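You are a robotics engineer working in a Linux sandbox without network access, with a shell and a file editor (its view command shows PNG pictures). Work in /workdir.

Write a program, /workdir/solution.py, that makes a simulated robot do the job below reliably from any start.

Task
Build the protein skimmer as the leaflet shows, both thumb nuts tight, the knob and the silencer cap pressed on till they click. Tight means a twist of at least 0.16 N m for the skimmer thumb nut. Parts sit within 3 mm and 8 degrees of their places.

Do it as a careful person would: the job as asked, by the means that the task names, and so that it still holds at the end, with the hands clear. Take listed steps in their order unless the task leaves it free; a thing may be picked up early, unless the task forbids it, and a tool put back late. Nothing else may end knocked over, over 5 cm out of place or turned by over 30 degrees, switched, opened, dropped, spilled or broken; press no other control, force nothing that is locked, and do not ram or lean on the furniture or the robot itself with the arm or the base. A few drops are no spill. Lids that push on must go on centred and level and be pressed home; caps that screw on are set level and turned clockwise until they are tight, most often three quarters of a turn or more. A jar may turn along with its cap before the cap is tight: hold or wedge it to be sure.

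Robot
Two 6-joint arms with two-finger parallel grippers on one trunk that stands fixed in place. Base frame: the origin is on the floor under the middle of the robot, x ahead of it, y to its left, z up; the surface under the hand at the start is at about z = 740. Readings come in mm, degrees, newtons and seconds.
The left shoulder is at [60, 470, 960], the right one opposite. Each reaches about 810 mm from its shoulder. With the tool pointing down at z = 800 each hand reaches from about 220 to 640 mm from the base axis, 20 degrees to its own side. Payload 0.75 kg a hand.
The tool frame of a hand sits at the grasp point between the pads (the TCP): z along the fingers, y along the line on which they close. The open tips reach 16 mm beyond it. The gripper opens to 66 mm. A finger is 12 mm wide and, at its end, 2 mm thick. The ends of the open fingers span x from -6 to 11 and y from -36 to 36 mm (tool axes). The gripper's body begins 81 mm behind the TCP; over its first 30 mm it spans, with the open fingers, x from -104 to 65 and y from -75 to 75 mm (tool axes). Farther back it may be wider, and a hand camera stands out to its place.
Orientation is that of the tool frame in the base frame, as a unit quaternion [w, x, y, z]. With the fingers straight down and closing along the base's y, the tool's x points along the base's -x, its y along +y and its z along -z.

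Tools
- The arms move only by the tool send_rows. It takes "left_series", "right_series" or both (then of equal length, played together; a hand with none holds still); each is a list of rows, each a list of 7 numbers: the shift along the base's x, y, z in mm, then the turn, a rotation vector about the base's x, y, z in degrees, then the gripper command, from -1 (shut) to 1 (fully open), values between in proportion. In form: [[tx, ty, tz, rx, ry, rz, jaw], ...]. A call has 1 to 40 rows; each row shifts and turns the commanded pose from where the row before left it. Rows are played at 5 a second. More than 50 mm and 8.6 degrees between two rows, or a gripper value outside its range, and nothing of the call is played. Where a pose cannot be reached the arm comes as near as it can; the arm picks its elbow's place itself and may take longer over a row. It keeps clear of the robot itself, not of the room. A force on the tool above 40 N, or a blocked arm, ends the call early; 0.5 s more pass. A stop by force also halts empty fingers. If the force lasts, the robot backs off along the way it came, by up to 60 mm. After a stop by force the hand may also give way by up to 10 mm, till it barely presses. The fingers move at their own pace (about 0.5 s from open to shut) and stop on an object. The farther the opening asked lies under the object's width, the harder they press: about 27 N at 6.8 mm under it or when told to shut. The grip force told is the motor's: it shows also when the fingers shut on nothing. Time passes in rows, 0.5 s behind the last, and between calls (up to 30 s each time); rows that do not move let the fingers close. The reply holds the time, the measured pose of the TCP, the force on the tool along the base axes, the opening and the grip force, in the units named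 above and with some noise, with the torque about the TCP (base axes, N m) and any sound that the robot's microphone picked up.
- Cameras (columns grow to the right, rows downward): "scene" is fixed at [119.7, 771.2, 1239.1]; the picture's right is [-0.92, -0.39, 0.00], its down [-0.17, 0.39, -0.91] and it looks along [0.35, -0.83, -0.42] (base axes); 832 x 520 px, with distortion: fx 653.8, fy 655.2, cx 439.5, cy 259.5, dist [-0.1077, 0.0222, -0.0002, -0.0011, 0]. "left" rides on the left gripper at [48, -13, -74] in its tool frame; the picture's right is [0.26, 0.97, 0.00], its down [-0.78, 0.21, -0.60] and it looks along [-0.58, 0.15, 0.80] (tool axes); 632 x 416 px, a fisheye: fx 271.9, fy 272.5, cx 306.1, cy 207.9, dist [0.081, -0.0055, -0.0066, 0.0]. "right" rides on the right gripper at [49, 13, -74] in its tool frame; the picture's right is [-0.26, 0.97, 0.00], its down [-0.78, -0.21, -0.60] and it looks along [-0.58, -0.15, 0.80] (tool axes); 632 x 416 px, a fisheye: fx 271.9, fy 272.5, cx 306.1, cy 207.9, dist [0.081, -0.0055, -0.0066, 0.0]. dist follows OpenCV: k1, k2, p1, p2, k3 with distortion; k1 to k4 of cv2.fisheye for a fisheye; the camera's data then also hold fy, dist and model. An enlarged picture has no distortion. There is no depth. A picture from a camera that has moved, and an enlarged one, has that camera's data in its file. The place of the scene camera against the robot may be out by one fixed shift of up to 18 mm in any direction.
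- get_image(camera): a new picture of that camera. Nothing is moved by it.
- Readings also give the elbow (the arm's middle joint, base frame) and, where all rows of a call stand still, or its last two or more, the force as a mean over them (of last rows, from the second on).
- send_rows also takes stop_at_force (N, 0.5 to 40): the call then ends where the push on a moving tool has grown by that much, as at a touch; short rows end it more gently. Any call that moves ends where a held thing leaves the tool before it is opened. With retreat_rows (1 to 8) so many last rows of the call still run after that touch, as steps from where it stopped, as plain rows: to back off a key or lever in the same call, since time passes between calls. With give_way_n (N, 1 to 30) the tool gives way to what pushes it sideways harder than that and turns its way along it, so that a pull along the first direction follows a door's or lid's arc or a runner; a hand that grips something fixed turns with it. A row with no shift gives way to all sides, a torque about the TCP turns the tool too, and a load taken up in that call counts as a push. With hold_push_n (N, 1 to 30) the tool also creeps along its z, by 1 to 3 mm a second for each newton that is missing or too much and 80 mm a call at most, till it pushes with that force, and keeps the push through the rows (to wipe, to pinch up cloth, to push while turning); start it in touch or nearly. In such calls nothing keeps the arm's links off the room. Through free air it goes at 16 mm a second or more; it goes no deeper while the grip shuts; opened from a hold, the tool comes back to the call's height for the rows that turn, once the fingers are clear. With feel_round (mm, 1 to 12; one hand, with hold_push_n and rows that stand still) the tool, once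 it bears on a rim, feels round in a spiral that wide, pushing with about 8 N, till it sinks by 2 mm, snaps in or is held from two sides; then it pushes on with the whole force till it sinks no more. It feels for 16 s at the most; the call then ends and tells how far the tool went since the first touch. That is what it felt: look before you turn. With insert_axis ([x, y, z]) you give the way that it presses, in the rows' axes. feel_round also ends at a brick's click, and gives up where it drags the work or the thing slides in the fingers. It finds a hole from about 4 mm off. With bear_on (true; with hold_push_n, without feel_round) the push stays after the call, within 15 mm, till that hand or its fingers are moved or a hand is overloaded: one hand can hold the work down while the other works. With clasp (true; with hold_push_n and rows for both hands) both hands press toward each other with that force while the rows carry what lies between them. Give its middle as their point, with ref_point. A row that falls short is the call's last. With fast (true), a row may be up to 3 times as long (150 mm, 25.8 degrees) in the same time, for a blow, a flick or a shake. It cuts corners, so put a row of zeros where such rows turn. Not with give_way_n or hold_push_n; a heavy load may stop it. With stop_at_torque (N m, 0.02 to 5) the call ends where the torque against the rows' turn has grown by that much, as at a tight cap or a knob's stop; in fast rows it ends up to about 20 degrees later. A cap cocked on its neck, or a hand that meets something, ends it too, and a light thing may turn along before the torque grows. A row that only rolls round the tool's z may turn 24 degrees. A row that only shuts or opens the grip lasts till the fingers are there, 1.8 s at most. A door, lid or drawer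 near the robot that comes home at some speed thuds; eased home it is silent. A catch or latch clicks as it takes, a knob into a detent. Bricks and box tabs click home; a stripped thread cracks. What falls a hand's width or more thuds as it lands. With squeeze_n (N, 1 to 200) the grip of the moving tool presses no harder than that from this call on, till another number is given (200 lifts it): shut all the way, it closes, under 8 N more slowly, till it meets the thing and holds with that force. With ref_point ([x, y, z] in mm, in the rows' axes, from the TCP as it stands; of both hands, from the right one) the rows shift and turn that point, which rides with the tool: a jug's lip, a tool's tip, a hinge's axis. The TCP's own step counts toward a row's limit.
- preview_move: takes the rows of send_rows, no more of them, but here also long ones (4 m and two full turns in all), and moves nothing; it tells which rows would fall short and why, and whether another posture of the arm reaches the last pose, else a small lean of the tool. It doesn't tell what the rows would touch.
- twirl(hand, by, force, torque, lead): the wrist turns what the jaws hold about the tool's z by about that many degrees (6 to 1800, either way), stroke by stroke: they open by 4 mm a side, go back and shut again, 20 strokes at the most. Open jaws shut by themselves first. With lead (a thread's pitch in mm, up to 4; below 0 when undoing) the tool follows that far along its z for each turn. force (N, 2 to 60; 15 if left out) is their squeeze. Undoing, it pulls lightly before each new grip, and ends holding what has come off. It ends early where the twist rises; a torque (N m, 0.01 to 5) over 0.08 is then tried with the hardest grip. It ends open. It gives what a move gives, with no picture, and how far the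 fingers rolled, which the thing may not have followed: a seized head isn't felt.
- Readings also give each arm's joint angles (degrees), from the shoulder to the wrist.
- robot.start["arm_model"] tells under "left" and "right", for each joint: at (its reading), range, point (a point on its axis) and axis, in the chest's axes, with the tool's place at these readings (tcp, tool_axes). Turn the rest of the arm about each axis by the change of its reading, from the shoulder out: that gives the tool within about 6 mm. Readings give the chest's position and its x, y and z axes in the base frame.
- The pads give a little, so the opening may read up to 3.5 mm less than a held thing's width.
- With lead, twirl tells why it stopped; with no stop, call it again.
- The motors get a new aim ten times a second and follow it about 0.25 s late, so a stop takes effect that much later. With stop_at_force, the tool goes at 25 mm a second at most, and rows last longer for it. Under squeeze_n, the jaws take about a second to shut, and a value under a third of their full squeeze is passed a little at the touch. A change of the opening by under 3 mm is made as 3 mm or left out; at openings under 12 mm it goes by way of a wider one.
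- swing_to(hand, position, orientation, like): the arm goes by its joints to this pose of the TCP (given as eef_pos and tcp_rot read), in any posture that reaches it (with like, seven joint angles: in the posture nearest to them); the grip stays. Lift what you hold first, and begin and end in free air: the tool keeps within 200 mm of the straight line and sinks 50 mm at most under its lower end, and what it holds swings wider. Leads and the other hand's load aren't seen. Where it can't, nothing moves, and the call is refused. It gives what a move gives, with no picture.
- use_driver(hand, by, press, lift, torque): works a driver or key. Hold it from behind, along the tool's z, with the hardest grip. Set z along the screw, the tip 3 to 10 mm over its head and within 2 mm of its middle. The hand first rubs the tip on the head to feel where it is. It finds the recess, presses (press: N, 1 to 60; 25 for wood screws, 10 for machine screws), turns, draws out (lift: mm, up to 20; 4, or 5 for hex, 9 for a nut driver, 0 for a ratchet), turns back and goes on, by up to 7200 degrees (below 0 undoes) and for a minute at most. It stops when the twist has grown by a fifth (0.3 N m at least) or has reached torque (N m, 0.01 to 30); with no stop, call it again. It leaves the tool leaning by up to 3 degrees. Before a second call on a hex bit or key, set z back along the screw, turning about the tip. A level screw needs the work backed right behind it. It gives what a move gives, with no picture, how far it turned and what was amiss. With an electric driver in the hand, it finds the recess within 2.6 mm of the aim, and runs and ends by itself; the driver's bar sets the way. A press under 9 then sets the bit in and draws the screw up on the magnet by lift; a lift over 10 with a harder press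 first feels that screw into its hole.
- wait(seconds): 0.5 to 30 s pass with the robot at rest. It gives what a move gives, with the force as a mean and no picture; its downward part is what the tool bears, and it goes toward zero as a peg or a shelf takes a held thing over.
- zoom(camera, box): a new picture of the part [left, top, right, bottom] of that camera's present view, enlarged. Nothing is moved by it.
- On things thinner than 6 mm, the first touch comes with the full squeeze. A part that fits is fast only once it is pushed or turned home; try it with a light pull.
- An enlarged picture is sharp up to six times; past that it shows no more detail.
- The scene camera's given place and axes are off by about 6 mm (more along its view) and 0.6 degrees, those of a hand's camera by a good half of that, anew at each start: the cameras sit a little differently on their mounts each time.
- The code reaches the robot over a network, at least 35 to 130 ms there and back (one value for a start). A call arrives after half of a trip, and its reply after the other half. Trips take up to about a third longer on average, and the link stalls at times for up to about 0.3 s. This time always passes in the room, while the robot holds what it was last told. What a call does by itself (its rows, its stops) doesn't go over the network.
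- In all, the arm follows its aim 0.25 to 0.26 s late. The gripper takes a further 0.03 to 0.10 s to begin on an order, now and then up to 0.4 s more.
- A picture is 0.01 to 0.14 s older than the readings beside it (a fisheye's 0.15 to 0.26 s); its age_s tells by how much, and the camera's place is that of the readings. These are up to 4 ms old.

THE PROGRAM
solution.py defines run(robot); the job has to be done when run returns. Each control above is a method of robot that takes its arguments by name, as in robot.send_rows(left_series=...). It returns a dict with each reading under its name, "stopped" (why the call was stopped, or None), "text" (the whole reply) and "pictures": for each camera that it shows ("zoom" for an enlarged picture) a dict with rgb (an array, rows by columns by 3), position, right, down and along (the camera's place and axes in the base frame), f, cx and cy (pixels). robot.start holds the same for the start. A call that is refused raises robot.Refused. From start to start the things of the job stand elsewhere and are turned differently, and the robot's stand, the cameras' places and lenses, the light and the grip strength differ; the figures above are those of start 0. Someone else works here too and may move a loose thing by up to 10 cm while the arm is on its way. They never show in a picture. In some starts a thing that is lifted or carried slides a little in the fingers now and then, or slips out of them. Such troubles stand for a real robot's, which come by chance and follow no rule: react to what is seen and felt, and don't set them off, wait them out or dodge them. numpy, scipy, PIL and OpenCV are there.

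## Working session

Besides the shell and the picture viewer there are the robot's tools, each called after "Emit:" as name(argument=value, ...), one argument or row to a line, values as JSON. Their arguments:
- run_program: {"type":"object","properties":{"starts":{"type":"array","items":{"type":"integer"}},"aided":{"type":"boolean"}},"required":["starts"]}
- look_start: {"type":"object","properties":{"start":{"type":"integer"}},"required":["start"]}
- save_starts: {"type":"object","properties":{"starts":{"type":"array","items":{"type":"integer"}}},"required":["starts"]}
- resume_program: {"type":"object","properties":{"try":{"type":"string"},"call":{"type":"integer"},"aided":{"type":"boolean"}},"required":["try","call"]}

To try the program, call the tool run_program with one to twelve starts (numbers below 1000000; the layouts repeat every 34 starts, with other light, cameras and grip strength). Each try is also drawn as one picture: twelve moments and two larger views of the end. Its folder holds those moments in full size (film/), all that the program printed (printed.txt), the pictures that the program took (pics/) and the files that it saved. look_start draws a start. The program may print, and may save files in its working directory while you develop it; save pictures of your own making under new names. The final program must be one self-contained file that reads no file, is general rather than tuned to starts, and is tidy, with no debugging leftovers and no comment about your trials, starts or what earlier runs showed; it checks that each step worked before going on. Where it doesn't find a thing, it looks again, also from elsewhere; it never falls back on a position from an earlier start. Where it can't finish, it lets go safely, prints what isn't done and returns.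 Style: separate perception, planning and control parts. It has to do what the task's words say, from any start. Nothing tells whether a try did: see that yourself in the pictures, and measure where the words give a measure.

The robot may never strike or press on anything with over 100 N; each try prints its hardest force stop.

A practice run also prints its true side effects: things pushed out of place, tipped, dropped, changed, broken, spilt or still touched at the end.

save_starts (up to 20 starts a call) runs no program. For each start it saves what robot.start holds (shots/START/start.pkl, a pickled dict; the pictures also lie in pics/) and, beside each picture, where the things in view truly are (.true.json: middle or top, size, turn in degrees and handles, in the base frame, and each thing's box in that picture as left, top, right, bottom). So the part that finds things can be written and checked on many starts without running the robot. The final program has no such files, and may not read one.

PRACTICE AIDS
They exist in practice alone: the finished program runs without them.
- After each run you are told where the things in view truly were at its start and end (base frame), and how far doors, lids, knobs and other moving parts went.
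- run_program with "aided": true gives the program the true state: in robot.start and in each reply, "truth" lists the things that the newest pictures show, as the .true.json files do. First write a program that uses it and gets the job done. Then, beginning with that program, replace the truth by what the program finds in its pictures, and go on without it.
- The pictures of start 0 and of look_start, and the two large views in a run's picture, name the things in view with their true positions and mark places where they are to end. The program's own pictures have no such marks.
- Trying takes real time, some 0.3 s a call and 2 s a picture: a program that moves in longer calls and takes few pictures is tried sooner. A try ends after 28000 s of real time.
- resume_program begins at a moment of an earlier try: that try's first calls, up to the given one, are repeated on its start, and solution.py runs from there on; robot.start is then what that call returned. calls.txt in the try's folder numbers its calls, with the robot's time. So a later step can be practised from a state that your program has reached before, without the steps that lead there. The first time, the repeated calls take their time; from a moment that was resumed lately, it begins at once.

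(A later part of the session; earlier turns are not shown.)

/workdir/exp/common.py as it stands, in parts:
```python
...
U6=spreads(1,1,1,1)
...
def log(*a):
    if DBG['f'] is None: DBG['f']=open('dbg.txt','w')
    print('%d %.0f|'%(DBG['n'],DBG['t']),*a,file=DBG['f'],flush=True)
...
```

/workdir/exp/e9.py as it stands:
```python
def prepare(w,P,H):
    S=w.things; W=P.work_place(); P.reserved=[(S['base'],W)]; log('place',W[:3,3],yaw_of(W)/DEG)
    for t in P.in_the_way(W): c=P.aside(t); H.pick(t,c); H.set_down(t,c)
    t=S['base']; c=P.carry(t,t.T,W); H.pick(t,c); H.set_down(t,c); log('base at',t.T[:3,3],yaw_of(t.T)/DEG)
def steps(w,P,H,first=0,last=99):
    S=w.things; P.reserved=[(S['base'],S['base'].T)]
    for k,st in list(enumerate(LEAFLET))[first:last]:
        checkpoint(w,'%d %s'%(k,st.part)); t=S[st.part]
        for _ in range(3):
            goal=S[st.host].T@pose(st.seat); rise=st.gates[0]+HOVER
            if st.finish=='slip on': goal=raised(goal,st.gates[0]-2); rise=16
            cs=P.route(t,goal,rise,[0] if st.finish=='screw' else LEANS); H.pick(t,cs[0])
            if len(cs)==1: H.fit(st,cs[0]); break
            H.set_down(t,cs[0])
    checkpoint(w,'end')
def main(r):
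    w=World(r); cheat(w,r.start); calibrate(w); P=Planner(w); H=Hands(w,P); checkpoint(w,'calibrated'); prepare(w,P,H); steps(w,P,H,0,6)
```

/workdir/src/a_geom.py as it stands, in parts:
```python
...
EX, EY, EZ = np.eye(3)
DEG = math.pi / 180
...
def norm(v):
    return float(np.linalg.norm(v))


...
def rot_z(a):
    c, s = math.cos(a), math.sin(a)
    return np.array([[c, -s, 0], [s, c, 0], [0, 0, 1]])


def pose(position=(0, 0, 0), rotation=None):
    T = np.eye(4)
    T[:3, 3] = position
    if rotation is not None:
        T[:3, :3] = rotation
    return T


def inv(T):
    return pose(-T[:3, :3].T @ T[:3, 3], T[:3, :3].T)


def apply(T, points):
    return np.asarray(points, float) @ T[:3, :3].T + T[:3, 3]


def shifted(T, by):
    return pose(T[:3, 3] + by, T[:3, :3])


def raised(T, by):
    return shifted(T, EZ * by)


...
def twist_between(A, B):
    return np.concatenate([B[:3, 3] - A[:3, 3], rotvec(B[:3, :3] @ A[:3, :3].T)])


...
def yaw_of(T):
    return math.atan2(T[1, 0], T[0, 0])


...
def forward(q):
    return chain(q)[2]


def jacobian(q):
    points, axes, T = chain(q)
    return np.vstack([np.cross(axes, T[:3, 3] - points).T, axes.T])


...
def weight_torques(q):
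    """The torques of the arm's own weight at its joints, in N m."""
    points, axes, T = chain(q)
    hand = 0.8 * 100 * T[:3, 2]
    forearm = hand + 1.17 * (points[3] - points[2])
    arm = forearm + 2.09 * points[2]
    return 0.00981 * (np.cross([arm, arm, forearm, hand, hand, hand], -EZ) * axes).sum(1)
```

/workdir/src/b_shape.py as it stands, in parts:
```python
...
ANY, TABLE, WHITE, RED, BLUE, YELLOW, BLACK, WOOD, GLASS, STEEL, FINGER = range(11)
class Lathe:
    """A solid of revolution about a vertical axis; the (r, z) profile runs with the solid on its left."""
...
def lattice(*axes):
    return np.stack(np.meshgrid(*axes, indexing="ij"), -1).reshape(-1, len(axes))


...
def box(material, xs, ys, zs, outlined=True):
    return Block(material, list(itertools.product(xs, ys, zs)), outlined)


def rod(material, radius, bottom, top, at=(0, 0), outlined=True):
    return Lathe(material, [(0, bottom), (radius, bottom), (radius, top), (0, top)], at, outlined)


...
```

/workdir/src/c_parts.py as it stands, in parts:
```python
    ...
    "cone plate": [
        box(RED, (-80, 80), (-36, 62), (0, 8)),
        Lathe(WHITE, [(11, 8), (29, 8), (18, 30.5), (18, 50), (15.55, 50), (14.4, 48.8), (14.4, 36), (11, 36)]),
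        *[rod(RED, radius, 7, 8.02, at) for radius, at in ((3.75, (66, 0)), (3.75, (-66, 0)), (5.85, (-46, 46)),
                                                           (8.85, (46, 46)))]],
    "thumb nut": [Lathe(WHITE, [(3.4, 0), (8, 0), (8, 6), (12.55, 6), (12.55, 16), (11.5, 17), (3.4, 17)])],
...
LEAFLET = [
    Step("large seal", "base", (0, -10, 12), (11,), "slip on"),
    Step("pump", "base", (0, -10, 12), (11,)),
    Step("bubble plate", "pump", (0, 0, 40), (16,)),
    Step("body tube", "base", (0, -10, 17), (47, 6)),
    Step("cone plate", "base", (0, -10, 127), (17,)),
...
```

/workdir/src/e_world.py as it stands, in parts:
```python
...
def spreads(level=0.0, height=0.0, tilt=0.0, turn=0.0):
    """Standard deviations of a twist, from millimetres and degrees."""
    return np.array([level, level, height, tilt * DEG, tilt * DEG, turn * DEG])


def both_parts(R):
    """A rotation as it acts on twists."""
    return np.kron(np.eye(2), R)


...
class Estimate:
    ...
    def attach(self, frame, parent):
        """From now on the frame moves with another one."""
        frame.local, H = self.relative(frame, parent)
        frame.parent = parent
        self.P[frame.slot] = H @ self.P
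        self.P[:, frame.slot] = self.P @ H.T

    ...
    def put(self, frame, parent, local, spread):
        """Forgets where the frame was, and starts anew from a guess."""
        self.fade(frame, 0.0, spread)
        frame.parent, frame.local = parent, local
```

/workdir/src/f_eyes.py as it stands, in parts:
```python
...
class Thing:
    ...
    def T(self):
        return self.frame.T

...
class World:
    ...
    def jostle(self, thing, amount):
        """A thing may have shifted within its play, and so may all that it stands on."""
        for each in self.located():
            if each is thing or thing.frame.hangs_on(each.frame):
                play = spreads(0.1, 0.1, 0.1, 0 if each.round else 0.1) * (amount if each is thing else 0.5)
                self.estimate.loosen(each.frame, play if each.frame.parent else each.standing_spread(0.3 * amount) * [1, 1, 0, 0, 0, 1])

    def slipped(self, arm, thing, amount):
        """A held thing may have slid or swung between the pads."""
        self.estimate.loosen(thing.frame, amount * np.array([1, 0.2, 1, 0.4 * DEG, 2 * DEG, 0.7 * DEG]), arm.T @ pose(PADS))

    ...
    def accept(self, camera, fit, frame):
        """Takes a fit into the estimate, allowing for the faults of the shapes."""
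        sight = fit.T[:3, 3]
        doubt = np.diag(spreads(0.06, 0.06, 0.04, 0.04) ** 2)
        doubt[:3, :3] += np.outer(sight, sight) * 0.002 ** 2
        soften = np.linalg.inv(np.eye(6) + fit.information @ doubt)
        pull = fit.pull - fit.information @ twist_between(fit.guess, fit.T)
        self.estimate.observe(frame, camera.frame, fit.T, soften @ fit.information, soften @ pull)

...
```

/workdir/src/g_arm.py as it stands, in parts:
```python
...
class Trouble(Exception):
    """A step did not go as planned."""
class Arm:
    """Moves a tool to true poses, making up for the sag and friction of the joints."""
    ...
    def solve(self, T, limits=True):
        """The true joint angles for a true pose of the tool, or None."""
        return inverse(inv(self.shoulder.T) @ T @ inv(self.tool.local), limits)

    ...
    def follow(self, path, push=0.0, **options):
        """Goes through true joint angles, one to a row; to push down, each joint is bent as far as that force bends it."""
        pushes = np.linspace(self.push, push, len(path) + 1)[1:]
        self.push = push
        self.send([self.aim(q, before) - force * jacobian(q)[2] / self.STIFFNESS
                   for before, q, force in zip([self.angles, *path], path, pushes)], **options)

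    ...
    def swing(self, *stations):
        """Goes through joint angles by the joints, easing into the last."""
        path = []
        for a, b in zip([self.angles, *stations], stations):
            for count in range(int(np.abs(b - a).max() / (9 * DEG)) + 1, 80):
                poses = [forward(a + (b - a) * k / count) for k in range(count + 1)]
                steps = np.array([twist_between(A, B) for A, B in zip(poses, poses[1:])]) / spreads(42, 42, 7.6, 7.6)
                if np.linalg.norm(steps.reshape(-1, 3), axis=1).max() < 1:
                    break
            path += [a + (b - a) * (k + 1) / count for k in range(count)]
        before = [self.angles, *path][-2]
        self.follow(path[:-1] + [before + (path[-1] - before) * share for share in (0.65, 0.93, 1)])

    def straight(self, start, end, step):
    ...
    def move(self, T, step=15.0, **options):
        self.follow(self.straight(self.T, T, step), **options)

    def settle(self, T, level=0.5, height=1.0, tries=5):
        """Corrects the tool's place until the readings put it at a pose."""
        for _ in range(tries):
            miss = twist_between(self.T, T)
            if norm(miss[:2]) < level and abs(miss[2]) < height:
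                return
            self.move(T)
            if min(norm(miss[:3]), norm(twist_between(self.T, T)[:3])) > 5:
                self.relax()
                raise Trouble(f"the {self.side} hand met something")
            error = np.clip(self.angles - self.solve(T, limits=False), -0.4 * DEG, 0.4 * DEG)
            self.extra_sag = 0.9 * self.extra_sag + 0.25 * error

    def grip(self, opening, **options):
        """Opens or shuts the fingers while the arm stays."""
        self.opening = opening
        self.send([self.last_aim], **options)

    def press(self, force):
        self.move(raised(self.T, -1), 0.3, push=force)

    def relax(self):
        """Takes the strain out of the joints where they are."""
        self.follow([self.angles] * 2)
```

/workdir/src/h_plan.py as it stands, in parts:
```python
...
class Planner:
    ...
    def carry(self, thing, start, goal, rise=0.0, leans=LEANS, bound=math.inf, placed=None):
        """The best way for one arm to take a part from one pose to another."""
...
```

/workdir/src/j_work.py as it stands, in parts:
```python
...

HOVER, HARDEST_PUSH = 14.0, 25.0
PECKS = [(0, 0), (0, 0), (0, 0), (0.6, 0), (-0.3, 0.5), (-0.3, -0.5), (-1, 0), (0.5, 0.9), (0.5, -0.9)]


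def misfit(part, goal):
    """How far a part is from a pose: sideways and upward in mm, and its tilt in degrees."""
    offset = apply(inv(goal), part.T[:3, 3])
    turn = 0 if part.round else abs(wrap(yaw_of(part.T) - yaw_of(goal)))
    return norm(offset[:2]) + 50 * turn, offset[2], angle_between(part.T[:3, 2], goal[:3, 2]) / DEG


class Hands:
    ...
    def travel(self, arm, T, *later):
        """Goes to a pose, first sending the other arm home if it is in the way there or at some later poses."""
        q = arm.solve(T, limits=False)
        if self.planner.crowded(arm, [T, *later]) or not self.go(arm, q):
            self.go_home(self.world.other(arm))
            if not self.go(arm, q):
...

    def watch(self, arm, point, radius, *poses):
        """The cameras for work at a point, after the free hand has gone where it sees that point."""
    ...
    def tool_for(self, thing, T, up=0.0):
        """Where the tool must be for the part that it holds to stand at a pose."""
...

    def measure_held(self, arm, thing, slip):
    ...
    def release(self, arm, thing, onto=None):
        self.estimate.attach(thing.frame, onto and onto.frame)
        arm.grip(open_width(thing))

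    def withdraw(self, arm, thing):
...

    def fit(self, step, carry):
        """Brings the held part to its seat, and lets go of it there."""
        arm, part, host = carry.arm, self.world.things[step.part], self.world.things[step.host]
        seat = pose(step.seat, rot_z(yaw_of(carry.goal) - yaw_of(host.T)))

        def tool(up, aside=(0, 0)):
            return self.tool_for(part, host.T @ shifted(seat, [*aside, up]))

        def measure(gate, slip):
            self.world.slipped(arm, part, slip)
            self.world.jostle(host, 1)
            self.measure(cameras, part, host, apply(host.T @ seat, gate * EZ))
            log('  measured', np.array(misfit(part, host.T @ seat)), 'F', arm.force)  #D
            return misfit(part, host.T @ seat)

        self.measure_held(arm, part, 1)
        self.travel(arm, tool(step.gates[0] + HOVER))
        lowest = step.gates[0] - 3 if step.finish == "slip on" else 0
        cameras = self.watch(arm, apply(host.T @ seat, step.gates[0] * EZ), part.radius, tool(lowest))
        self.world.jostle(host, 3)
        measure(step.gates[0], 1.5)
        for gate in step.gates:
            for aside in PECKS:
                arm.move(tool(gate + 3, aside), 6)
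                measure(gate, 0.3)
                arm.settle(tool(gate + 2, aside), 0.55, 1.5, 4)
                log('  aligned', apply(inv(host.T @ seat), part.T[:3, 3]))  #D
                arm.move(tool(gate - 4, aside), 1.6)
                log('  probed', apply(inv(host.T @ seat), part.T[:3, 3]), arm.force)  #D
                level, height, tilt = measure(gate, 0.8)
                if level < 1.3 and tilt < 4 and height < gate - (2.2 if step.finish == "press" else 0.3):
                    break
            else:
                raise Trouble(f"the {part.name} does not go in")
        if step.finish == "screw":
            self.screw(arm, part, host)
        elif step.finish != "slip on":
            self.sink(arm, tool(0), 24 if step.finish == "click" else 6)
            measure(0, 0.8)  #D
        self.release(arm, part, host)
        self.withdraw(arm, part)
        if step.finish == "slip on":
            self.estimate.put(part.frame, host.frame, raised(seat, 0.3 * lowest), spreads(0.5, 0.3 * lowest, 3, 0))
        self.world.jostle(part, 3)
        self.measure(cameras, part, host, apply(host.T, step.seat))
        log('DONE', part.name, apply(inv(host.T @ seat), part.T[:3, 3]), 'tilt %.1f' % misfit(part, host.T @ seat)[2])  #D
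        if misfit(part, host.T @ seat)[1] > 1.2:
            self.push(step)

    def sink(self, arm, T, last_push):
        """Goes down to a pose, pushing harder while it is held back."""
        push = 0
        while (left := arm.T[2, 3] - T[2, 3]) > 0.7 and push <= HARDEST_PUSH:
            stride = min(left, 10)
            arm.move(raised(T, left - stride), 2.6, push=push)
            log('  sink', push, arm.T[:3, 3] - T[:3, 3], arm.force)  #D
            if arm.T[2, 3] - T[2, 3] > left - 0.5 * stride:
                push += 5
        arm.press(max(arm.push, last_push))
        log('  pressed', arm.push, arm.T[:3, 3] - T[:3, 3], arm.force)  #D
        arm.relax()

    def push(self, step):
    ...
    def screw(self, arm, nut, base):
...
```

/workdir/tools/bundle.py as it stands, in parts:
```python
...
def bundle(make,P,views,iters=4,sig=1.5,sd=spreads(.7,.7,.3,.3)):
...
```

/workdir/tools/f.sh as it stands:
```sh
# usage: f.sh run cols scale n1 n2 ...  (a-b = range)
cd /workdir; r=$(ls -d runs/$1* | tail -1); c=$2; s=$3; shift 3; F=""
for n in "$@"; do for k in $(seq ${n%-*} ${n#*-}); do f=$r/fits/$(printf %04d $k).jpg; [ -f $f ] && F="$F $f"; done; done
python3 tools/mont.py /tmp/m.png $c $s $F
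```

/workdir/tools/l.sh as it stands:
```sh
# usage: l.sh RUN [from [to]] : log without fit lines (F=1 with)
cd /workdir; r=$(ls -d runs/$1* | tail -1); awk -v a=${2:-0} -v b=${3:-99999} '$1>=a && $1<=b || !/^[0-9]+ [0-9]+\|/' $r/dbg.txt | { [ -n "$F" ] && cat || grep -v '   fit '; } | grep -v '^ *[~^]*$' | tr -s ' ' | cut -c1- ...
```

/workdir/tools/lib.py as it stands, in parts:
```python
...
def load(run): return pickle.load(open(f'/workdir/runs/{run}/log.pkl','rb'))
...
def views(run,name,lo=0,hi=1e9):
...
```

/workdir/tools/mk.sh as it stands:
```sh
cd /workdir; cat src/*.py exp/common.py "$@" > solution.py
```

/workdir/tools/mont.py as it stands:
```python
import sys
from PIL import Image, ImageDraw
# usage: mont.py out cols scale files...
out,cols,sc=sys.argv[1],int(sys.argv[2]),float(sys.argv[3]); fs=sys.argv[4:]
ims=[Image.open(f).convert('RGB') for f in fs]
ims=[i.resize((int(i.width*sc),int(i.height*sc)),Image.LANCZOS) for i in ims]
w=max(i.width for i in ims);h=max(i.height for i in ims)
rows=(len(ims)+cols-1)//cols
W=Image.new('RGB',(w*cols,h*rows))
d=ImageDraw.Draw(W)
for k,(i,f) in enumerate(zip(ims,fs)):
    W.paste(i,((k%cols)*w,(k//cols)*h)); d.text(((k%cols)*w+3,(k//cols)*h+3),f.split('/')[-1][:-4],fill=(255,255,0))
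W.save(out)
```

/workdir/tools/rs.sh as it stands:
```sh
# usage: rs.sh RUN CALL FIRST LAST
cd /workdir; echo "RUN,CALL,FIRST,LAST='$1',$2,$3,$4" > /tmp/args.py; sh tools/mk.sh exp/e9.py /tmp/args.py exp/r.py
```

```bash
cd /workdir && cat > /tmp/t.py <<'E'
import sys; sys.path.insert(0,'/workdir/tools')
from bundle import *
V=views('017_start3','cone plate',280,340)
def make(a,y0,y1,h,r0,r1,z1,H,ri,c,h1,h2,h3):
    return [box(RED, (-a, a), (y0, y1), (0, h)),
        Lathe(WHITE, [(11, 8), (r0, 8), (r1, z1), (r1, H), (ri+c, H), (ri, H-c), (ri, 36), (11, 36)]),
        *[rod(RED, radius, 7, h+.02, at) for radius, at in ((h1, (66, 0)), (h1, (-66, 0)), (h2, (-46, 46)),(h3, (46, 46)))]]
P=bundle(make,dict(a=80,y0=-36,y1=62,h=8,r0=29,r1=18,z1=30.5,H=50,ri=14.4,c=1.2,h1=3.75,h2=5.85,h3=8.85),V,sd=spreads(2,2,.5,.5))
for v in V: print(v['n'],v['cam'],(both_parts(v['C'][:3,:3])@twist_between(v['T0'],v['T'])/U6), norm(v['T'][:3,3]))
E
python3 /tmp/t.py | tr -s ' '
```

```text
q 0.84 (was 0.80) a=79.96 y0=-35.74 y1=62.00 h=7.80 r0=29.05 r1=17.93 z1=30.37 H=49.99 ri=14.43 c=1.24 h1=3.74 h2=5.76 h3=8.83 last 0.01
288 left [-0.04 0.09 0.37 0.06 0. -0.01] 167.025720304282
300 left [-0.02 0.07 0.3 0.1 -0.04 -0.02] 137.85779035167104
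304 left [ 0.06 0.03 0.28 -0.01 -0.09 -0.02] 137.9024426083942
306 right [-0.05 0.15 -0.02 0.06 0.15 -0.05] 334.32221918019434
309 left [ 0.06 0.03 0.27 -0. -0.07 -0.03] 137.88954384256752
311 right [ 0.11 -0.07 0.07 0.03 0.15 -0.01] 339.59898684413537
318 left [ 0.06 0.03 0.28 -0. -0.08 -0.02] 137.83271222055328
320 right [ 0.14 -0.14 0.11 0.03 0.13 -0. ] 338.243489755047
323 left [ 0.06 0.03 0.28 -0.01 -0.09 -0.02] 137.8233605949152
325 right [ 0.11 -0.1 0.08 0.03 0.14 -0.01] 338.54312361821667
330 left [ 0.06 0.04 0.29 -0. -0.09 -0.03] 137.60732628182177
332 right [ 0.14 -0.11 0.1 0.03 0.14 -0.02] 337.2823188717846
335 left [ 0.06 0.03 0.28 -0. -0.09 -0.03] 137.65558258617332
337 right [ 0.08 -0.03 0.04 0.03 0.16 -0.01] 339.45737806249986
340 left [ 0.06 0.03 0.28 0. -0.09 -0.03] 137.54783630375334
```

```bash
cd /workdir && python3 - <<'E'
import re
p='src/f_eyes.py'; s=open(p).read(); s=s.replace("np.outer(sight, sight) * 0.002 ** 2","np.outer(sight, sight) * 0.007 ** 2"); open(p,'w').write(s)
p='src/c_parts.py'; s=open(p).read()
s=s.replace("box(RED, (-80, 80), (-36, 62), (0, 8))","box(RED, (-79.9, 79.9), (-35.8, 61.9), (0.1, 7.9))").replace("rod(RED, radius, 7, 8.02, at)","rod(RED, radius, 7, 7.92, at)").replace("(5.85, (-46, 46))","(5.8, (-46, 46))").replace("(8.85, (46, 46))","(8.8, (46, 46))")
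open(p,'w').write(s)
p='src/j_work.py'; s=open(p).read()
s=s.replace("PECKS = [(0, 0), (0, 0), (0, 0), (0.6, 0), (-0.3, 0.5), (-0.3, -0.5), (-1, 0), (0.5, 0.9), (0.5, -0.9)]\n","")
a=s.index("    def fit(self, step, carry):"); b=s.index("    def sink(")
s=s[:a]+'''    def fit(self, step, carry):
        """Brings the held part to its seat, and lets go of it there."""
        arm, part, host = carry.arm, self.world.things[step.part], self.world.things[step.host]
        seat = pose(step.seat, rot_z(yaw_of(carry.goal) - yaw_of(host.T)))
        depth = 2.2 if step.finish == "press" else 0.4

        def tool(up, aside=(0, 0)):
            return self.tool_for(part, host.T @ shifted(seat, [*aside, up]))

        def offset():
            return apply(inv(host.T @ seat), part.T[:3, 3])

        def measure(gate, slip):
            self.world.slipped(arm, part, slip)
            self.world.jostle(host, 1)
            self.measure(cameras, part, host, apply(host.T @ seat, gate * EZ))
            log('  measured', offset(), 'tilt %.1f' % misfit(part, host.T @ seat)[2], 'F', arm.force)  #D

        def inside(gate):
            level, height, tilt = misfit(part, host.T @ seat)
            return level < 1.8 and tilt < 4 and height < gate - depth

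        def peck(gate, aside):
            """Comes down on the opening once; gives where the part landed."""
            arm.move(tool(gate + 4, aside), 4)
            arm.settle(tool(gate + 2.5, aside), 0.8, 2, 3)
            log('  aligned', aside, offset())  #D
            arm.move(tool(gate - 1.5, aside), 1.3)
            landed = offset()[:2]
            log('  landed', offset(), arm.force)  #D
            for push in (3, 7):
                if offset()[2] > gate - 3 and norm(offset()[:2] - aside) < 2:
                    arm.move(tool(offset()[2] - 2, aside), 1.0, push=push)
                    log('  pushed', push, offset(), arm.force)  #D
            return landed

        def enter(gate):
            """Pecks where the opening most likely is, till the part is in it."""
            places = lattice(*[np.arange(-3, 3.1, 0.25)] * 2)
            belief, drift = np.exp(-(places ** 2).sum(1) / 1.3), np.zeros(2)
            for count in range(PECKS):
                aside = places[belief.argmax()] - drift
                landed = peck(gate, aside)
                if offset()[2] < gate - depth or count % 2:
                    measure(gate, 0.8)
                if inside(gate):
                    return
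                belief *= 1 - 0.8 * np.exp(-((places - landed) ** 2).sum(1) / 1.3)
                drift += (np.clip(landed - aside, -2, 2) - drift) / min(count + 2, 4)
            raise Trouble(f"the {part.name} does not go in")

        self.measure_held(arm, part, 1)
        self.travel(arm, tool(step.gates[0] + HOVER))
        lowest = step.gates[0] - 3 if step.finish == "slip on" else 0
        cameras = self.watch(arm, apply(host.T @ seat, step.gates[0] * EZ), part.radius, tool(lowest))
        self.world.jostle(host, 3)
        for gate in step.gates:
            self.sink(arm, tool(gate + HOVER))
            measure(gate, 1.5 if gate == step.gates[0] else 0.5)
            enter(gate)
        if step.finish == "screw":
            self.screw(arm, part, host)
        elif step.finish != "slip on":
            self.sink(arm, tool(0), 24 if step.finish == "click" else 6)
            measure(0, 0.8)  #D
        self.release(arm, part, host)
        self.withdraw(arm, part)
        if step.finish == "slip on":
            self.estimate.put(part.frame, host.frame, raised(seat, 0.3 * lowest), spreads(0.5, 0.3 * lowest, 3, 0))
        self.world.jostle(part, 3)
        self.measure(cameras, part, host, apply(host.T, step.seat))
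        log('DONE', part.name, offset(), 'tilt %.1f' % misfit(part, host.T @ seat)[2])  #D
        for _ in range(3):
            if misfit(part, host.T @ seat)[1] > 1.2 and step.finish != "screw":
                self.push(step)

'''+s[b:]
s=s.replace("HOVER, HARDEST_PUSH = 14.0, 25.0","HOVER, HARDEST_PUSH, PECKS = 14.0, 25.0, 14")
s=s.replace('''    def sink(self, arm, T, last_push):
        """Goes down to a pose, pushing harder while it is held back."""
        push = 0
        while (left := arm.T[2, 3] - T[2, 3]) > 0.7 and push <= HARDEST_PUSH:''','''    def sink(self, arm, T, last_push=0):
        """Goes down to a pose, pushing harder while it is held back."""
        push = 0
        while (left := arm.T[2, 3] - T[2, 3]) > (0.7 if last_push else 5) and push <= HARDEST_PUSH:''')
s=s.replace('''        arm.press(max(arm.push, last_push))
        log('  pressed', arm.push, arm.T[:3, 3] - T[:3, 3], arm.force)  #D
        arm.relax()
''','''        if last_push:
            arm.press(max(arm.push, last_push))
            log('  pressed', arm.push, arm.T[:3, 3] - T[:3, 3], arm.force)  #D
        if arm.push:
            arm.relax()
''')
s=s.replace('''        self.estimate.attach(thing.frame, onto and onto.frame)
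        arm.grip(''','''        if arm.push:
            arm.relax()
        self.estimate.attach(thing.frame, onto and onto.frame)
        arm.grip(''')
open(p,'w').write(s)
E
cat exp/r.py; sh tools/rs.sh 017_start3 285 4 7
```

```text
def main(r):
    w=restore(r,RUN,CALL); P=Planner(w); H=Hands(w,P); steps(w,P,H,FIRST,LAST)
```

Emit:
resume_program(
  try="017_start3",
  call=285,
  aided=true,
)

```text
start 3: the program crashed; ended at 384 s after 61 calls; force stops 0; side effects: none; picture: runs/018_start3/film.png
truly, at the start (base frame, mm): skimmer base middle [405.0, 3.0, 812.0], turned -170.0 degrees; large seal middle [278.0, 281.0, 759.0], turned -80.0 degrees; skimmer pump middle [330.0, -129.0, 768.0], turned -18.0 degrees; bubble plate middle [416.0, 174.0, 746.0], turned 84.0 degrees; body tube middle [558.0, 72.0, 795.0], turned 22.0 degrees; cone plate middle [585.0, 306.0, 765.0], turned 169.0 degrees; outlet pipe middle [556.0, -178.0, 823.0], turned -96.0 degrees; air pipe middle [550.0, -228.0, 820.0], turned -96.0 degrees; air silencer middle [461.0, -208.0, 758.0], turned 146.0 degrees; silencer foam middle [487.0, -105.0, 756.0], turned 20.0 degrees; neck tube middle [632.0, -297.0, 772.0], turned -82.0 degrees; small seal middle [292.0, 203.0, 759.0], turned -80.0 degrees; collection cup middle [392.0, -288.0, 770.0], turned -70.0 degrees; cup lid middle [301.0, -297.0, 753.0], turned -97.0 degrees; skimmer thumb nut middle [474.0, 114.0, 748.0], turned 1.0 degrees; skimmer thumb nut middle [408.0, -137.0, 748.0], turned -145.0 degrees
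truly, at the end (base frame, mm): skimmer base middle [305.0, 0.0, 812.0], turned 90.0 degrees; large seal middle [315.0, -1.0, 755.0], turned -40.0 degrees; skimmer pump middle [316.0, 0.0, 780.0], turned 0.0 degrees; bubble plate middle [315.0, 0.0, 798.0], turned 60.0 degrees; body tube middle [316.0, 0.0, 812.0], turned 0.0 degrees; cone plate middle [302.0, -1.0, 892.0], turned 91.0 degrees; outlet pipe middle [556.0, -178.0, 823.0], turned -96.0 degrees; air pipe middle [550.0, -228.0, 820.0], turned -96.0 degrees; air silencer middle [461.0, -208.0, 758.0], turned 146.0 degrees; neck tube middle [632.0, -297.0, 772.0], turned -82.0 degrees; small seal middle [292.0, 203.0, 759.0], turned -80.0 degrees; collection cup middle [392.0, -288.0, 770.0], turned -70.0 degrees; cup lid middle [301.0, -297.0, 753.0], turned -97.0 degrees; skimmer thumb nut middle [474.0, 114.0, 748.0], turned 1.0 degrees; skimmer thumb nut middle [408.0, -137.0, 748.0], turned -145.0 degrees; level knob middle [521.0, -360.0, 749.0], turned -85.0 degrees
```

```bash
cd /workdir && W=400 sh tools/l.sh 018 | grep -v '^\(time\|left_\|right_\|chest\|truth\)' | head -120
```

```text
285 0| CHECKPOINT 4 cone plate
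285 0| pick cone plate left lean 0 cost 0.0
296 331| at [ 0.86 -1.45 1.93 -0.35 -0.11 0.11]
297 332| width 35.5
306 343| measured [-0.72 0.14 29.59] tilt 0.3 F [ 7.9 -13.9 -0.1]
310 347| aligned [0. 0.] [ 1.4 0.18 17.94]
311 348| landed [ 0.46 -0.22 14.29] [ 1.8 -4.2 1.3]
312 350| pushed 3 [2.23 0.88 6.12] [-2.4 5. -0.5]
316 351| measured [0.2 0.34 5.86] tilt 0.4 F [-2.3 4.8 -0.2]
317 353| sink 0 [ 0.59 -0.03 1.54] [ 6.4 -13.4 -0.4]
318 354| sink 0 [ 0.28 -0.27 1.5 ] [ 4.6 -11.2 -1.4]
319 355| sink 5 [-0.11 0.19 1.06] [ 1.9 -4.8 0.7]
320 356| sink 10 [0.11 0.08 0.72] [-6.1 9.9 9.1]
321 356| sink 15 [-0. 0.12 0.89] [ 5.6 -11.4 10.8]
322 357| sink 20 [ 0.17 0.2 -2.04] [ 2.1 -4.6 20.6]
323 359| pressed 20 [ 0.2 0.27 -2.79] [ 4. -5.7 21. ]
328 361| measured [-0.86 -0.01 0.43] tilt 0.1 F [-0.5 0.3 -2.2]
334 366| DONE cone plate [-0.98 0.06 0.5 ] tilt 0.4
334 366| CHECKPOINT 5 first nut
334 366| pick first nut right lean 41 cost 4.3
346 384| at [ 1.06 1.22 4.56 -0.11 -0.11 0.15]
346 384| Traceback (most recent call last):
 File "solution.py", line 1834, in run
 try: main(rec)
 File "solution.py", line 1900, in main
 w=restore(r,RUN,CALL); P=Planner(w); H=Hands(w,P); steps(w,P,H,FIRST,LAST)
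 File "solution.py", line 1892, in steps
 cs=P.route(t,goal,rise,[0] if st.finish=='screw' else LEANS); H.pick(t,cs[0])
 File "solution.py", line 1587, in pick
 self.reach(arm, thing, carry.grasp, open_width(thing))
 File "solution.py", line 1611, in reach
 raise Trouble(f"the fingers met something at the {thing.name}")
<run_path>.Trouble: the fingers met something at the first nut
```

```bash
cd /workdir && cat > tools/mv.py <<'E'
import sys; sys.path.insert(0,'/workdir/tools')
from lib import *
run=sorted(glob.glob('/workdir/runs/%s*'%sys.argv[1]))[-1].split('/')[-1]; side=sys.argv[2]; a,b=map(int,sys.argv[3:5])
for e in load(run):
    if a<=e['n']<=b and side+'_eef_pos' in e['rep'] and e['call']!='zoom':
        r=e['rep']; p=np.array(r[side+'_eef_pos']); q=np.delete(r[side+'_joint angles'],2)
        print(e['n'],e['call'][:4],e.get('rows',' '),p,'F',np.round(r[side+'_force']),'w',r[side+'_grip_width'], *(['miss',(forward(e['got'])-forward(e['want']))[:3,3].round(1),'err',((e['got']-e['want'])/DEG)[:5],'got-aim',((e['got']-e['aim'])/DEG)[[1,2,4]]] if e.get('side')==side else ['q',q]))
E
python3 tools/mv.py 018 left 289 297 | tr -s ' '; python3 tools/mv.py 018 right 338 346 | tr -s ' '; sh tools/f.sh 018 2 1 335-346; ls runs/018_start3/film
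```

```text
289 send 3 [592.6 317.7 811.6] F [ 1. -0. 3.] w 48.0 miss [ 2. 1.4 -0.3] err [ 0.16 0.53 -0.98 0.1 0.67] got-aim [ 1.04 -0.79 0.73]
290 send 1 [590.2 316.8 811.8] F [10. -3. -5.] w 48.0 miss [-0.4 0.5 -0.1] err [ 0.05 0.2 -0.37 -0.01 0.57] got-aim [ 2.6 -0.19 0.64]
291 send 2 [591.5 316.9 795.7] F [ 2. -0. 3.] w 48.0 miss [ 0.8 0.6 -0.2] err [ 0.02 0.24 -0.45 0.19 0.32] got-aim [ 0.8 -0.38 0.49]
292 send 1 [589.8 316.9 795.4] F [ 6. -1. -5.] w 48.0 miss [-0.9 0.6 -0.5] err [ 0.01 0.19 -0.29 0.07 0.59] got-aim [ 2.65 -0.22 0.76]
293 send 1 [591.7 316.4 797.8] F [12. -2. -3.] w 48.0 miss [1. 0.1 1.9] err [ 0.02 -0.02 -0.36 0.05 0.32] got-aim [ 2.48 -0.37 0.58]
294 send 1 [589.4 316.4 795.7] F [-10. 3. 2.] w 48.0 miss [-1.3 0. -0.2] err [ 0.01 -0.06 0.14 -0.12 0.18] got-aim [0.8 0.05 0.52]
295 send 1 [592.6 316.6 796.9] F [-13. 4. 2.] w 48.0 miss [2. 0.2 1. ] err [ 0. 0.21 -0.61 0.24 0.25] got-aim [0.78 0.31 0.61]
296 send 1 [591.6 314.9 797.9] F [15. -4. -4.] w 48.0 miss [ 0.9 -1.4 2. ] err [-0.01 -0.06 -0.27 -0.33 0.13] got-aim [ 2.45 -0.41 0.52]
297 send [591.1 315.4 797.7] F [ 6. -3. 0.] w 35.5 q [15.3 49.2 63.2 2.7 64.9 1.5]
339 send 3 [473.8 108.9 781.7] F [2. 3. 3.] w 36.8 miss [ 2.2 -0.4 0.5] err [-0.1 0.11 -0.23 -0.41 -0.13] got-aim [ 0.68 -0.22 0.44]
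340 send 1 [471.6 108.4 780.8] F [ 0. -1. -5.] w 36.8 miss [ 0. -0.9 -0.4] err [-0. -0.02 -0.04 -0.48 0.35] got-aim [ 2.71 -0.02 0.67]
341 send 2 [472.7 110.6 768.7] F [-11. -14. 4.] w 36.8 miss [1. 1.4 0.5] err [-0.01 0.45 -1.04 -0.16 0.58] got-aim [ 1.03 -0.07 1.21]
342 send 1 [473.7 111.7 771.3] F [12. 16. -6.] w 36.8 miss [1.9 2.4 3.1] err [-0.02 0.33 -1.08 -0.04 0.26] got-aim [ 3.06 -1.07 0.89]
343 send 1 [472.9 111.6 772.3] F [13. 16. -8.] w 36.8 miss [1.2 2.4 4.1] err [-0. 0.13 -0.91 0.17 0.39] got-aim [ 2.95 -0.99 1.06]
344 send 1 [472.8 111.2 772.7] F [ 4. 7. -5.] w 36.8 miss [1.1 2.1 4.5] err [-0. -0.01 -0.73 0.08 0.39] got-aim [ 2.83 -0.89 1.13]
345 send 1 [473.5 110.5 771.3] F [4. 5. 0.] w 36.8 miss [1.8 1.3 3.1] err [-0.02 0.04 -0.54 -0.32 0.06] got-aim [ 1.32 -0.77 0.85]
346 send 1 [472.7 110.5 772.7] F [-3. -4. -2.] w 36.8 miss [1. 1.3 4.6] err [-0.01 -0.05 -0.86 -0.35 0.93] got-aim [ 2.75 -1.16 1.7 ]
00_144s.png
01_161s.png
02_171s.png
03_194s.png
04_217s.png
05_231s.png
06_256s.png
07_271s.png
08_302s.png
09_335s.png
10_353s.png
11_384s.png
```

View /workdir/runs/018_start3/film.png

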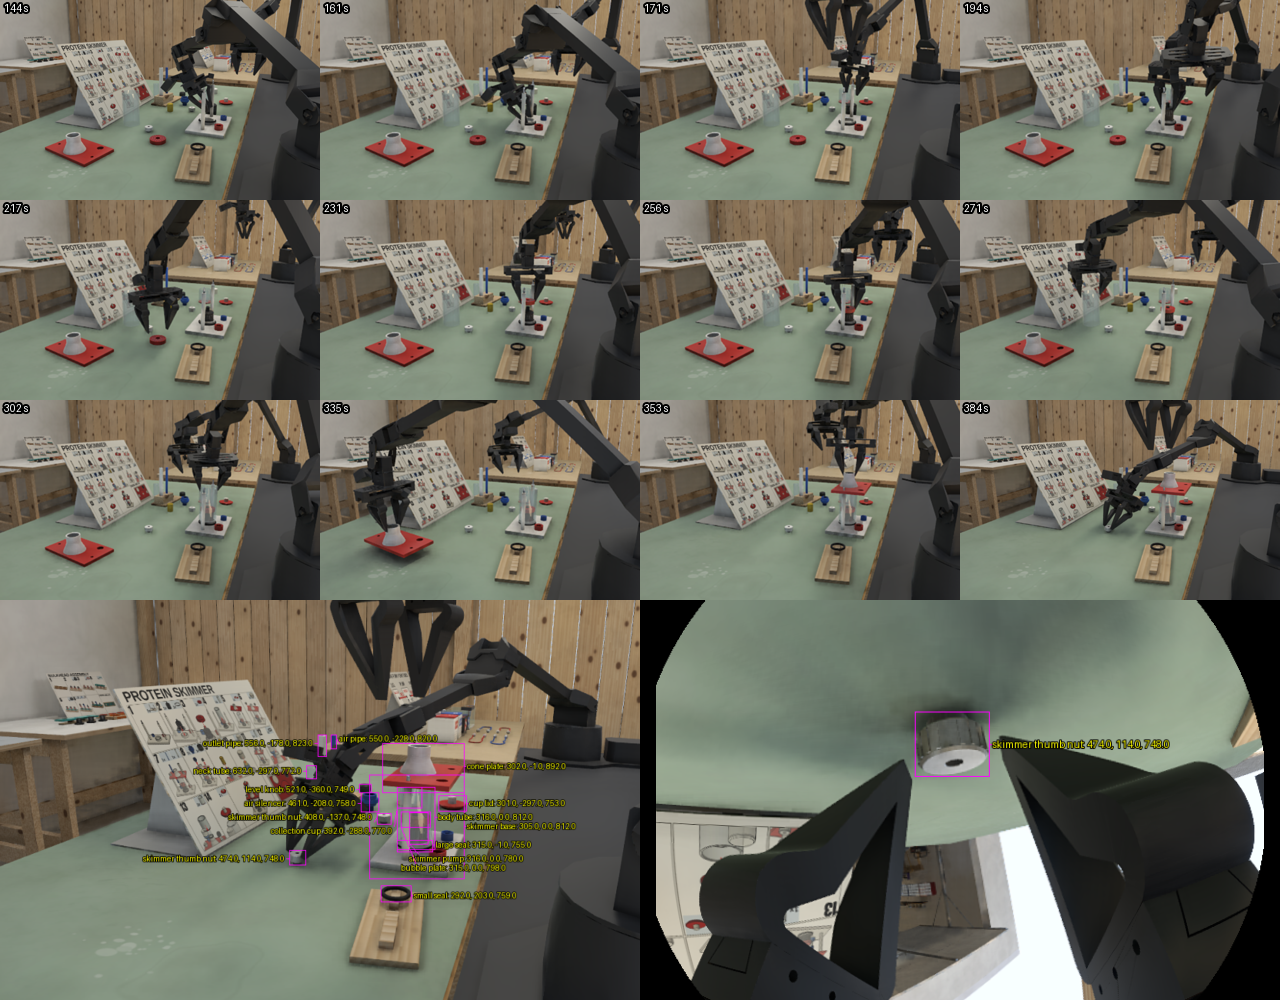

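```bash
cd /workdir; cat > /tmp/t.py <<'E'
import sys; sys.path.insert(0,'/workdir/tools')
from lib import *
K=Arm.STIFFNESS
for run,side,a,b in (('018_start3','right',330,346),('018_start3','left',286,312)):
  for e in load(run):
    if a<=e['n']<=b and e.get('side')==side:
        r=e['rep']; q=e['got']; w=np.r_[r[side+'_force'],1000*np.array(r[side+'_ft_torque'])]
        t=-jacobian(q).T@w/K; cmd=q-np.radians([0, 0.17, 0.16, 1.0, 0.5, 0]) * weight_torques(q)+t
        print(e['n'],e['rows'],'tau/K',(t/DEG),'cmd-aim',(cmd-e['aim'])/DEG,twist_between(forward(e['aim']),forward(cmd))/U6,'el %.0f'%(q[2]/DEG))
E
python3 /tmp/t.py | tr -s ' '
```

```text
336 14 tau/K [-0.43 0.04 -0.66 0.44 -3.39 0.35] cmd-aim [-0.79 -0.57 -1.24 0.06 -2.52 0.39] [16.59 3.07 22.73 3.52 -2.39 -1.53] el 46
339 3 tau/K [-0.2 0.61 0.52 -0.87 1.17 -0.42] cmd-aim [-0.56 -0.38 -0.3 -1.34 1.35 0.33] [ 6.02 -5.77 3.35 -1.11 -0.34 -0.1 ] el 46
340 1 tau/K [ 0.8 -0.82 -0.56 1.06 -0.95 0.19] cmd-aim [ 0.53 0.22 -1.18 0.52 -0.53 0.97] [-2.6 8.54 7.47 1.8 0.11 -0.4 ] el 47
341 2 tau/K [-0.54 -0.22 -0.83 -0.05 -3.67 -0.37] cmd-aim [-0.54 -0.87 -1.5 -0.37 -2.71 0.49] [16.4 6.57 28.78 3.86 -3.15 -1.27] el 45
342 1 tau/K [ 0.54 -0.11 0.67 -0.34 3.45 -0.23] cmd-aim [ 0.41 1.28 -1.01 -0.55 4.08 0.01] [-11.4 -3.87 -18.24 -3.57 2.36 1.37] el 45
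343 1 tau/K [ 1.19 -0.4 0.45 0.36 2.83 -0.04] cmd-aim [ 1.01 0.87 -1.14 0.37 3.63 -0.05] [-16.71 3.5 -10.9 -2.31 2.39 1.65] el 45
344 1 tau/K [-0.76 -0.41 0.04 -0.49 0.97 -0.16] cmd-aim [-0.81 0.75 -1.45 -0.2 1.84 -0.07] [ 7.18 -5.88 -3.12 -0.94 0.57 -0.34] el 45
345 1 tau/K [ 0.06 0.28 0.39 -0.74 1.18 -0.41] cmd-aim [-0. -0.07 -0.98 -0.85 1.78 -0.39] [ 0.12 -0.24 3.57 -1.1 -0.35 0.9 ] el 46
346 1 tau/K [-0.07 -0.48 -0.5 0.81 -1.4 0.42] cmd-aim [-0.27 0.6 -2.26 0.26 0.04 0.73] [ 6.94 4.28 9.22 1.7 -0.31 -0.84] el 45
286 17 tau/K [-0.56 0.32 0.17 -1.16 -0.2 -0.44] cmd-aim [-0.21 0.04 -1.36 -1.25 0.58 -0.35] [ 2.87 -7.16 6.75 -1.37 -0.36 0.47] el 60
289 3 tau/K [-0.07 0.38 0.31 -0.11 0.41 0.27] cmd-aim [ 0.41 -0.06 -1.01 0.04 1.13 -0.04] [2.51 3.47 5.48 0.04 0.06 0.39] el 62
290 1 tau/K [ 0.06 -0.29 0.39 0.19 2.94 0.12] cmd-aim [ 0.42 0.84 -0.32 0.23 3.56 -0.17] [-10.89 7.78 -7.12 1.24 3.89 0.38] el 62
291 2 tau/K [-0.07 0.35 0.3 -0.12 0.44 0.33] cmd-aim [ 0.23 -0.32 -0.59 -0.08 0.92 -0.06] [ 1.37 1.61 5.95 -0.08 0.03 0.29] el 63
292 1 tau/K [-0.7 -0.36 0.1 -0.49 1.6 0.73] cmd-aim [-0.43 0.81 -0.63 -0.36 2.35 0.47] [-8.13 -3.35 -5.14 0.35 2.51 -0.87] el 63
293 1 tau/K [-0.92 0.02 0.7 -1.15 3.56 0.17] cmd-aim [-0.68 1.03 -0.18 -1.01 4.12 -0.08] [-18.17 -5.29 -9.51 0.37 5.06 -0.44] el 63
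294 1 tau/K [-0.15 -0.11 -0.65 -0.17 -3.03 0.38] cmd-aim [ 0.1 -0.79 -1.12 -0.19 -2.53 0.23] [16.33 -3.97 14.51 -1.3 -4.25 0.05] el 63
295 1 tau/K [-0.3 -0.28 -0.96 -0.81 -4.2 -0.49] cmd-aim [-0.13 -0.97 -1.17 -0.83 -3.61 -0.31] [19.37 -9.17 17.68 -2.28 -5.33 0.61] el 63
296 1 tau/K [-0.19 0.1 0.97 -0.48 4.76 -0.39] cmd-aim [-0.13 1.08 0.05 -0.67 5.26 -0.29] [-21.51 2.11 -11.1 1. 6.36 0.15] el 63
298 4 tau/K [ 0. -0.72 -0.35 -0.72 0.54 -0.15] cmd-aim [ 0. 0.83 -0.71 -0.77 1.18 -0.09] [-2.78 -1.87 -4.59 -0.39 1.46 0.25] el 62
301 20 tau/K [-0.21 0. 0.88 -0.15 5.26 -0.21] cmd-aim [-0.35 0.66 1.2 -0.06 4.87 -0.12] [-12.95 16.87 -13.16 5.91 3.22 -0.44] el 54
307 3 tau/K [ 0.28 0.03 -0.16 0.18 -1.04 -0.23] cmd-aim [ 0.04 -0.88 -0.03 0.35 -1.01 0.21] [ 3.16 -2.5 8.7 -1.51 -1.24 -0.14] el 55
308 1 tau/K [ 0.41 -0.4 -0.79 0.13 -3.2 0.34] cmd-aim [ 0.17 -1.25 0.11 0.27 -3.46 0.46] [ 7.87 -8.95 12.75 -3.9 -2.49 -0.15] el 55
309 1 tau/K [ 0.41 -0.55 -0.99 -0.03 -3.68 0.46] cmd-aim [ 0.18 -1.06 -0.17 -0.03 -3.76 0.31] [ 8.01 -11.07 12.77 -4.38 -2.39 0.05] el 55
310 1 tau/K [ 0.7 -0.59 -0.83 0.59 -2.66 -0.71] cmd-aim [ 0.59 -0.7 -0.08 0.51 -2.66 -0.61] [11.07 -4.79 8.23 -2.8 -2.02 1.28] el 55
311 3 tau/K [0.17 0.16 0.34 0.1 1.33 0.27] cmd-aim [ 0.05 -0.31 0.15 0.34 1.37 0.04] [-1.1 5.4 1.8 1.22 0.28 -0.07] el 56
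312 3 tau/K [-0.13 -0.07 -0.33 -0.22 -1.57 0.04] cmd-aim [-0.17 -0.6 -0.55 -0.05 -1.43 -0.16] [ 1.84 -7.12 9.11 -2.29 -1.16 0.06] el 56
```

```bash
cd /workdir && python3 - <<'E'
p='src/g_arm.py'; s=open(p).read()
s=s.replace('''            error = np.clip(self.angles - self.solve(T, limits=False), -0.4 * DEG, 0.4 * DEG)
            self.extra_sag = 0.9 * self.extra_sag + 0.25 * error''','''            error = np.clip(self.angles - self.solve(T, limits=False), -DEG, DEG)
            self.extra_sag = 0.95 * self.extra_sag + (0.2 + 0.25 * np.abs(error) / DEG) * error''')
s=s.replace("def settle(self, T, level=0.5, height=1.0, tries=5):","def settle(self, T, level=0.5, height=1.0, tries=9):")
s=s.replace('''        for _ in range(tries):
            miss = twist_between(self.T, T)
            if norm(miss[:2]) < level and abs(miss[2]) < height:''','''        for count in range(tries):
            miss = twist_between(self.T, T)
            if max(norm(miss[:2]) / level, abs(miss[2]) / height) < 1 + 0.12 * count:''')
s=s.replace('''        before = [self.angles, *path][-2]
        self.follow(''','''        before = [self.angles, *path][-2]
        self.extra_sag = 0.5 * self.extra_sag
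        self.follow(''')
open(p,'w').write(s)
p='src/j_work.py'; s=open(p).read()
s=s.replace("if offset()[2] > gate - 3 and norm(offset()[:2] - aside) < 2:","if offset()[2] > gate - depth and norm(offset()[:2] - aside) < 2:")
s=s.replace("for push in (3, 7):","for push in (1, 6):")
s=s.replace("> (0.7 if last_push else 5) and push <= HARDEST_PUSH:","> (0.7 + push / 15 if last_push else 5) and push <= HARDEST_PUSH:")
open(p,'w').write(s)
p='exp/e9.py'; s=open(p).read()
s=s.replace("    for k,st in list(","""    a,b=apply(S['base'].T,[st.seat for st in LEAFLET[5:7]])
    if (a-b)[1]*(S['first nut'].T-S['second nut'].T)[1,3]<0: S['first nut'],S['second nut']=S['second nut'],S['first nut']
    for k,st in list(""")
open(p,'w').write(s)
E
sh tools/rs.sh 018_start3 334 5 9
```

```text
(no output)
```

Emit:
resume_program(
  try="018_start3",
  call=334,
  aided=true,
)

```text
start 3: the program ran to its end; ended at 1012 s after 227 calls; force stops 0; side effects: none; picture: runs/019_start3/film.png
truly, at the start (base frame, mm): skimmer base middle [405.0, 3.0, 812.0], turned -170.0 degrees; large seal middle [278.0, 281.0, 759.0], turned -80.0 degrees; skimmer pump middle [330.0, -129.0, 768.0], turned -18.0 degrees; bubble plate middle [416.0, 174.0, 746.0], turned 84.0 degrees; body tube middle [558.0, 72.0, 795.0], turned 22.0 degrees; cone plate middle [585.0, 306.0, 765.0], turned 169.0 degrees; outlet pipe middle [556.0, -178.0, 823.0], turned -96.0 degrees; air pipe middle [550.0, -228.0, 820.0], turned -96.0 degrees; air silencer middle [461.0, -208.0, 758.0], turned 146.0 degrees; silencer foam middle [487.0, -105.0, 756.0], turned 20.0 degrees; neck tube middle [632.0, -297.0, 772.0], turned -82.0 degrees; small seal middle [292.0, 203.0, 759.0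], turned -80.0 degrees; collection cup middle [392.0, -288.0, 770.0], turned -70.0 degrees; cup lid middle [301.0, -297.0, 753.0], turned -97.0 degrees; skimmer thumb nut middle [474.0, 114.0, 748.0], turned 1.0 degrees; skimmer thumb nut middle [408.0, -137.0, 748.0], turned -145.0 degrees
truly, at the end (base frame, mm): skimmer base middle [308.0, -4.0, 812.0], turned 95.0 degrees; large seal middle [318.0, -3.0, 754.0], turned -36.0 degrees; skimmer pump middle [319.0, -3.0, 780.0], turned 5.0 degrees; bubble plate middle [319.0, -3.0, 798.0], turned 64.0 degrees; body tube middle [319.0, -2.0, 812.0], turned 5.0 degrees; cone plate middle [305.0, -3.0, 892.0], turned 94.0 degrees; outlet pipe middle [269.0, 39.0, 827.0], turned -49.0 degrees; air pipe middle [276.0, -52.0, 825.0], turned -2.0 degrees; air silencer middle [461.0, -208.0, 758.0], turned 146.0 degrees; silencer foam middle [487.0, -105.0, 756.0], turned 20.0 degrees; neck tube middle [632.0, -297.0, 772.0], turned -82.0 degrees; small seal middle [292.0, 203.0, 759.0], turned -80.0 degrees; collection cup middle [392.0, -288.0, 770.0], turned -70.0 degrees; cup lid middle [301.0, -297.0, 753.0], turned -97.0 degrees; skimmer thumb nut middle [313.0, 63.0, 889.0], turned 136.0 degrees; skimmer thumb nut middle [323.0, -69.0, 889.0], turned -26.0 degrees
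```

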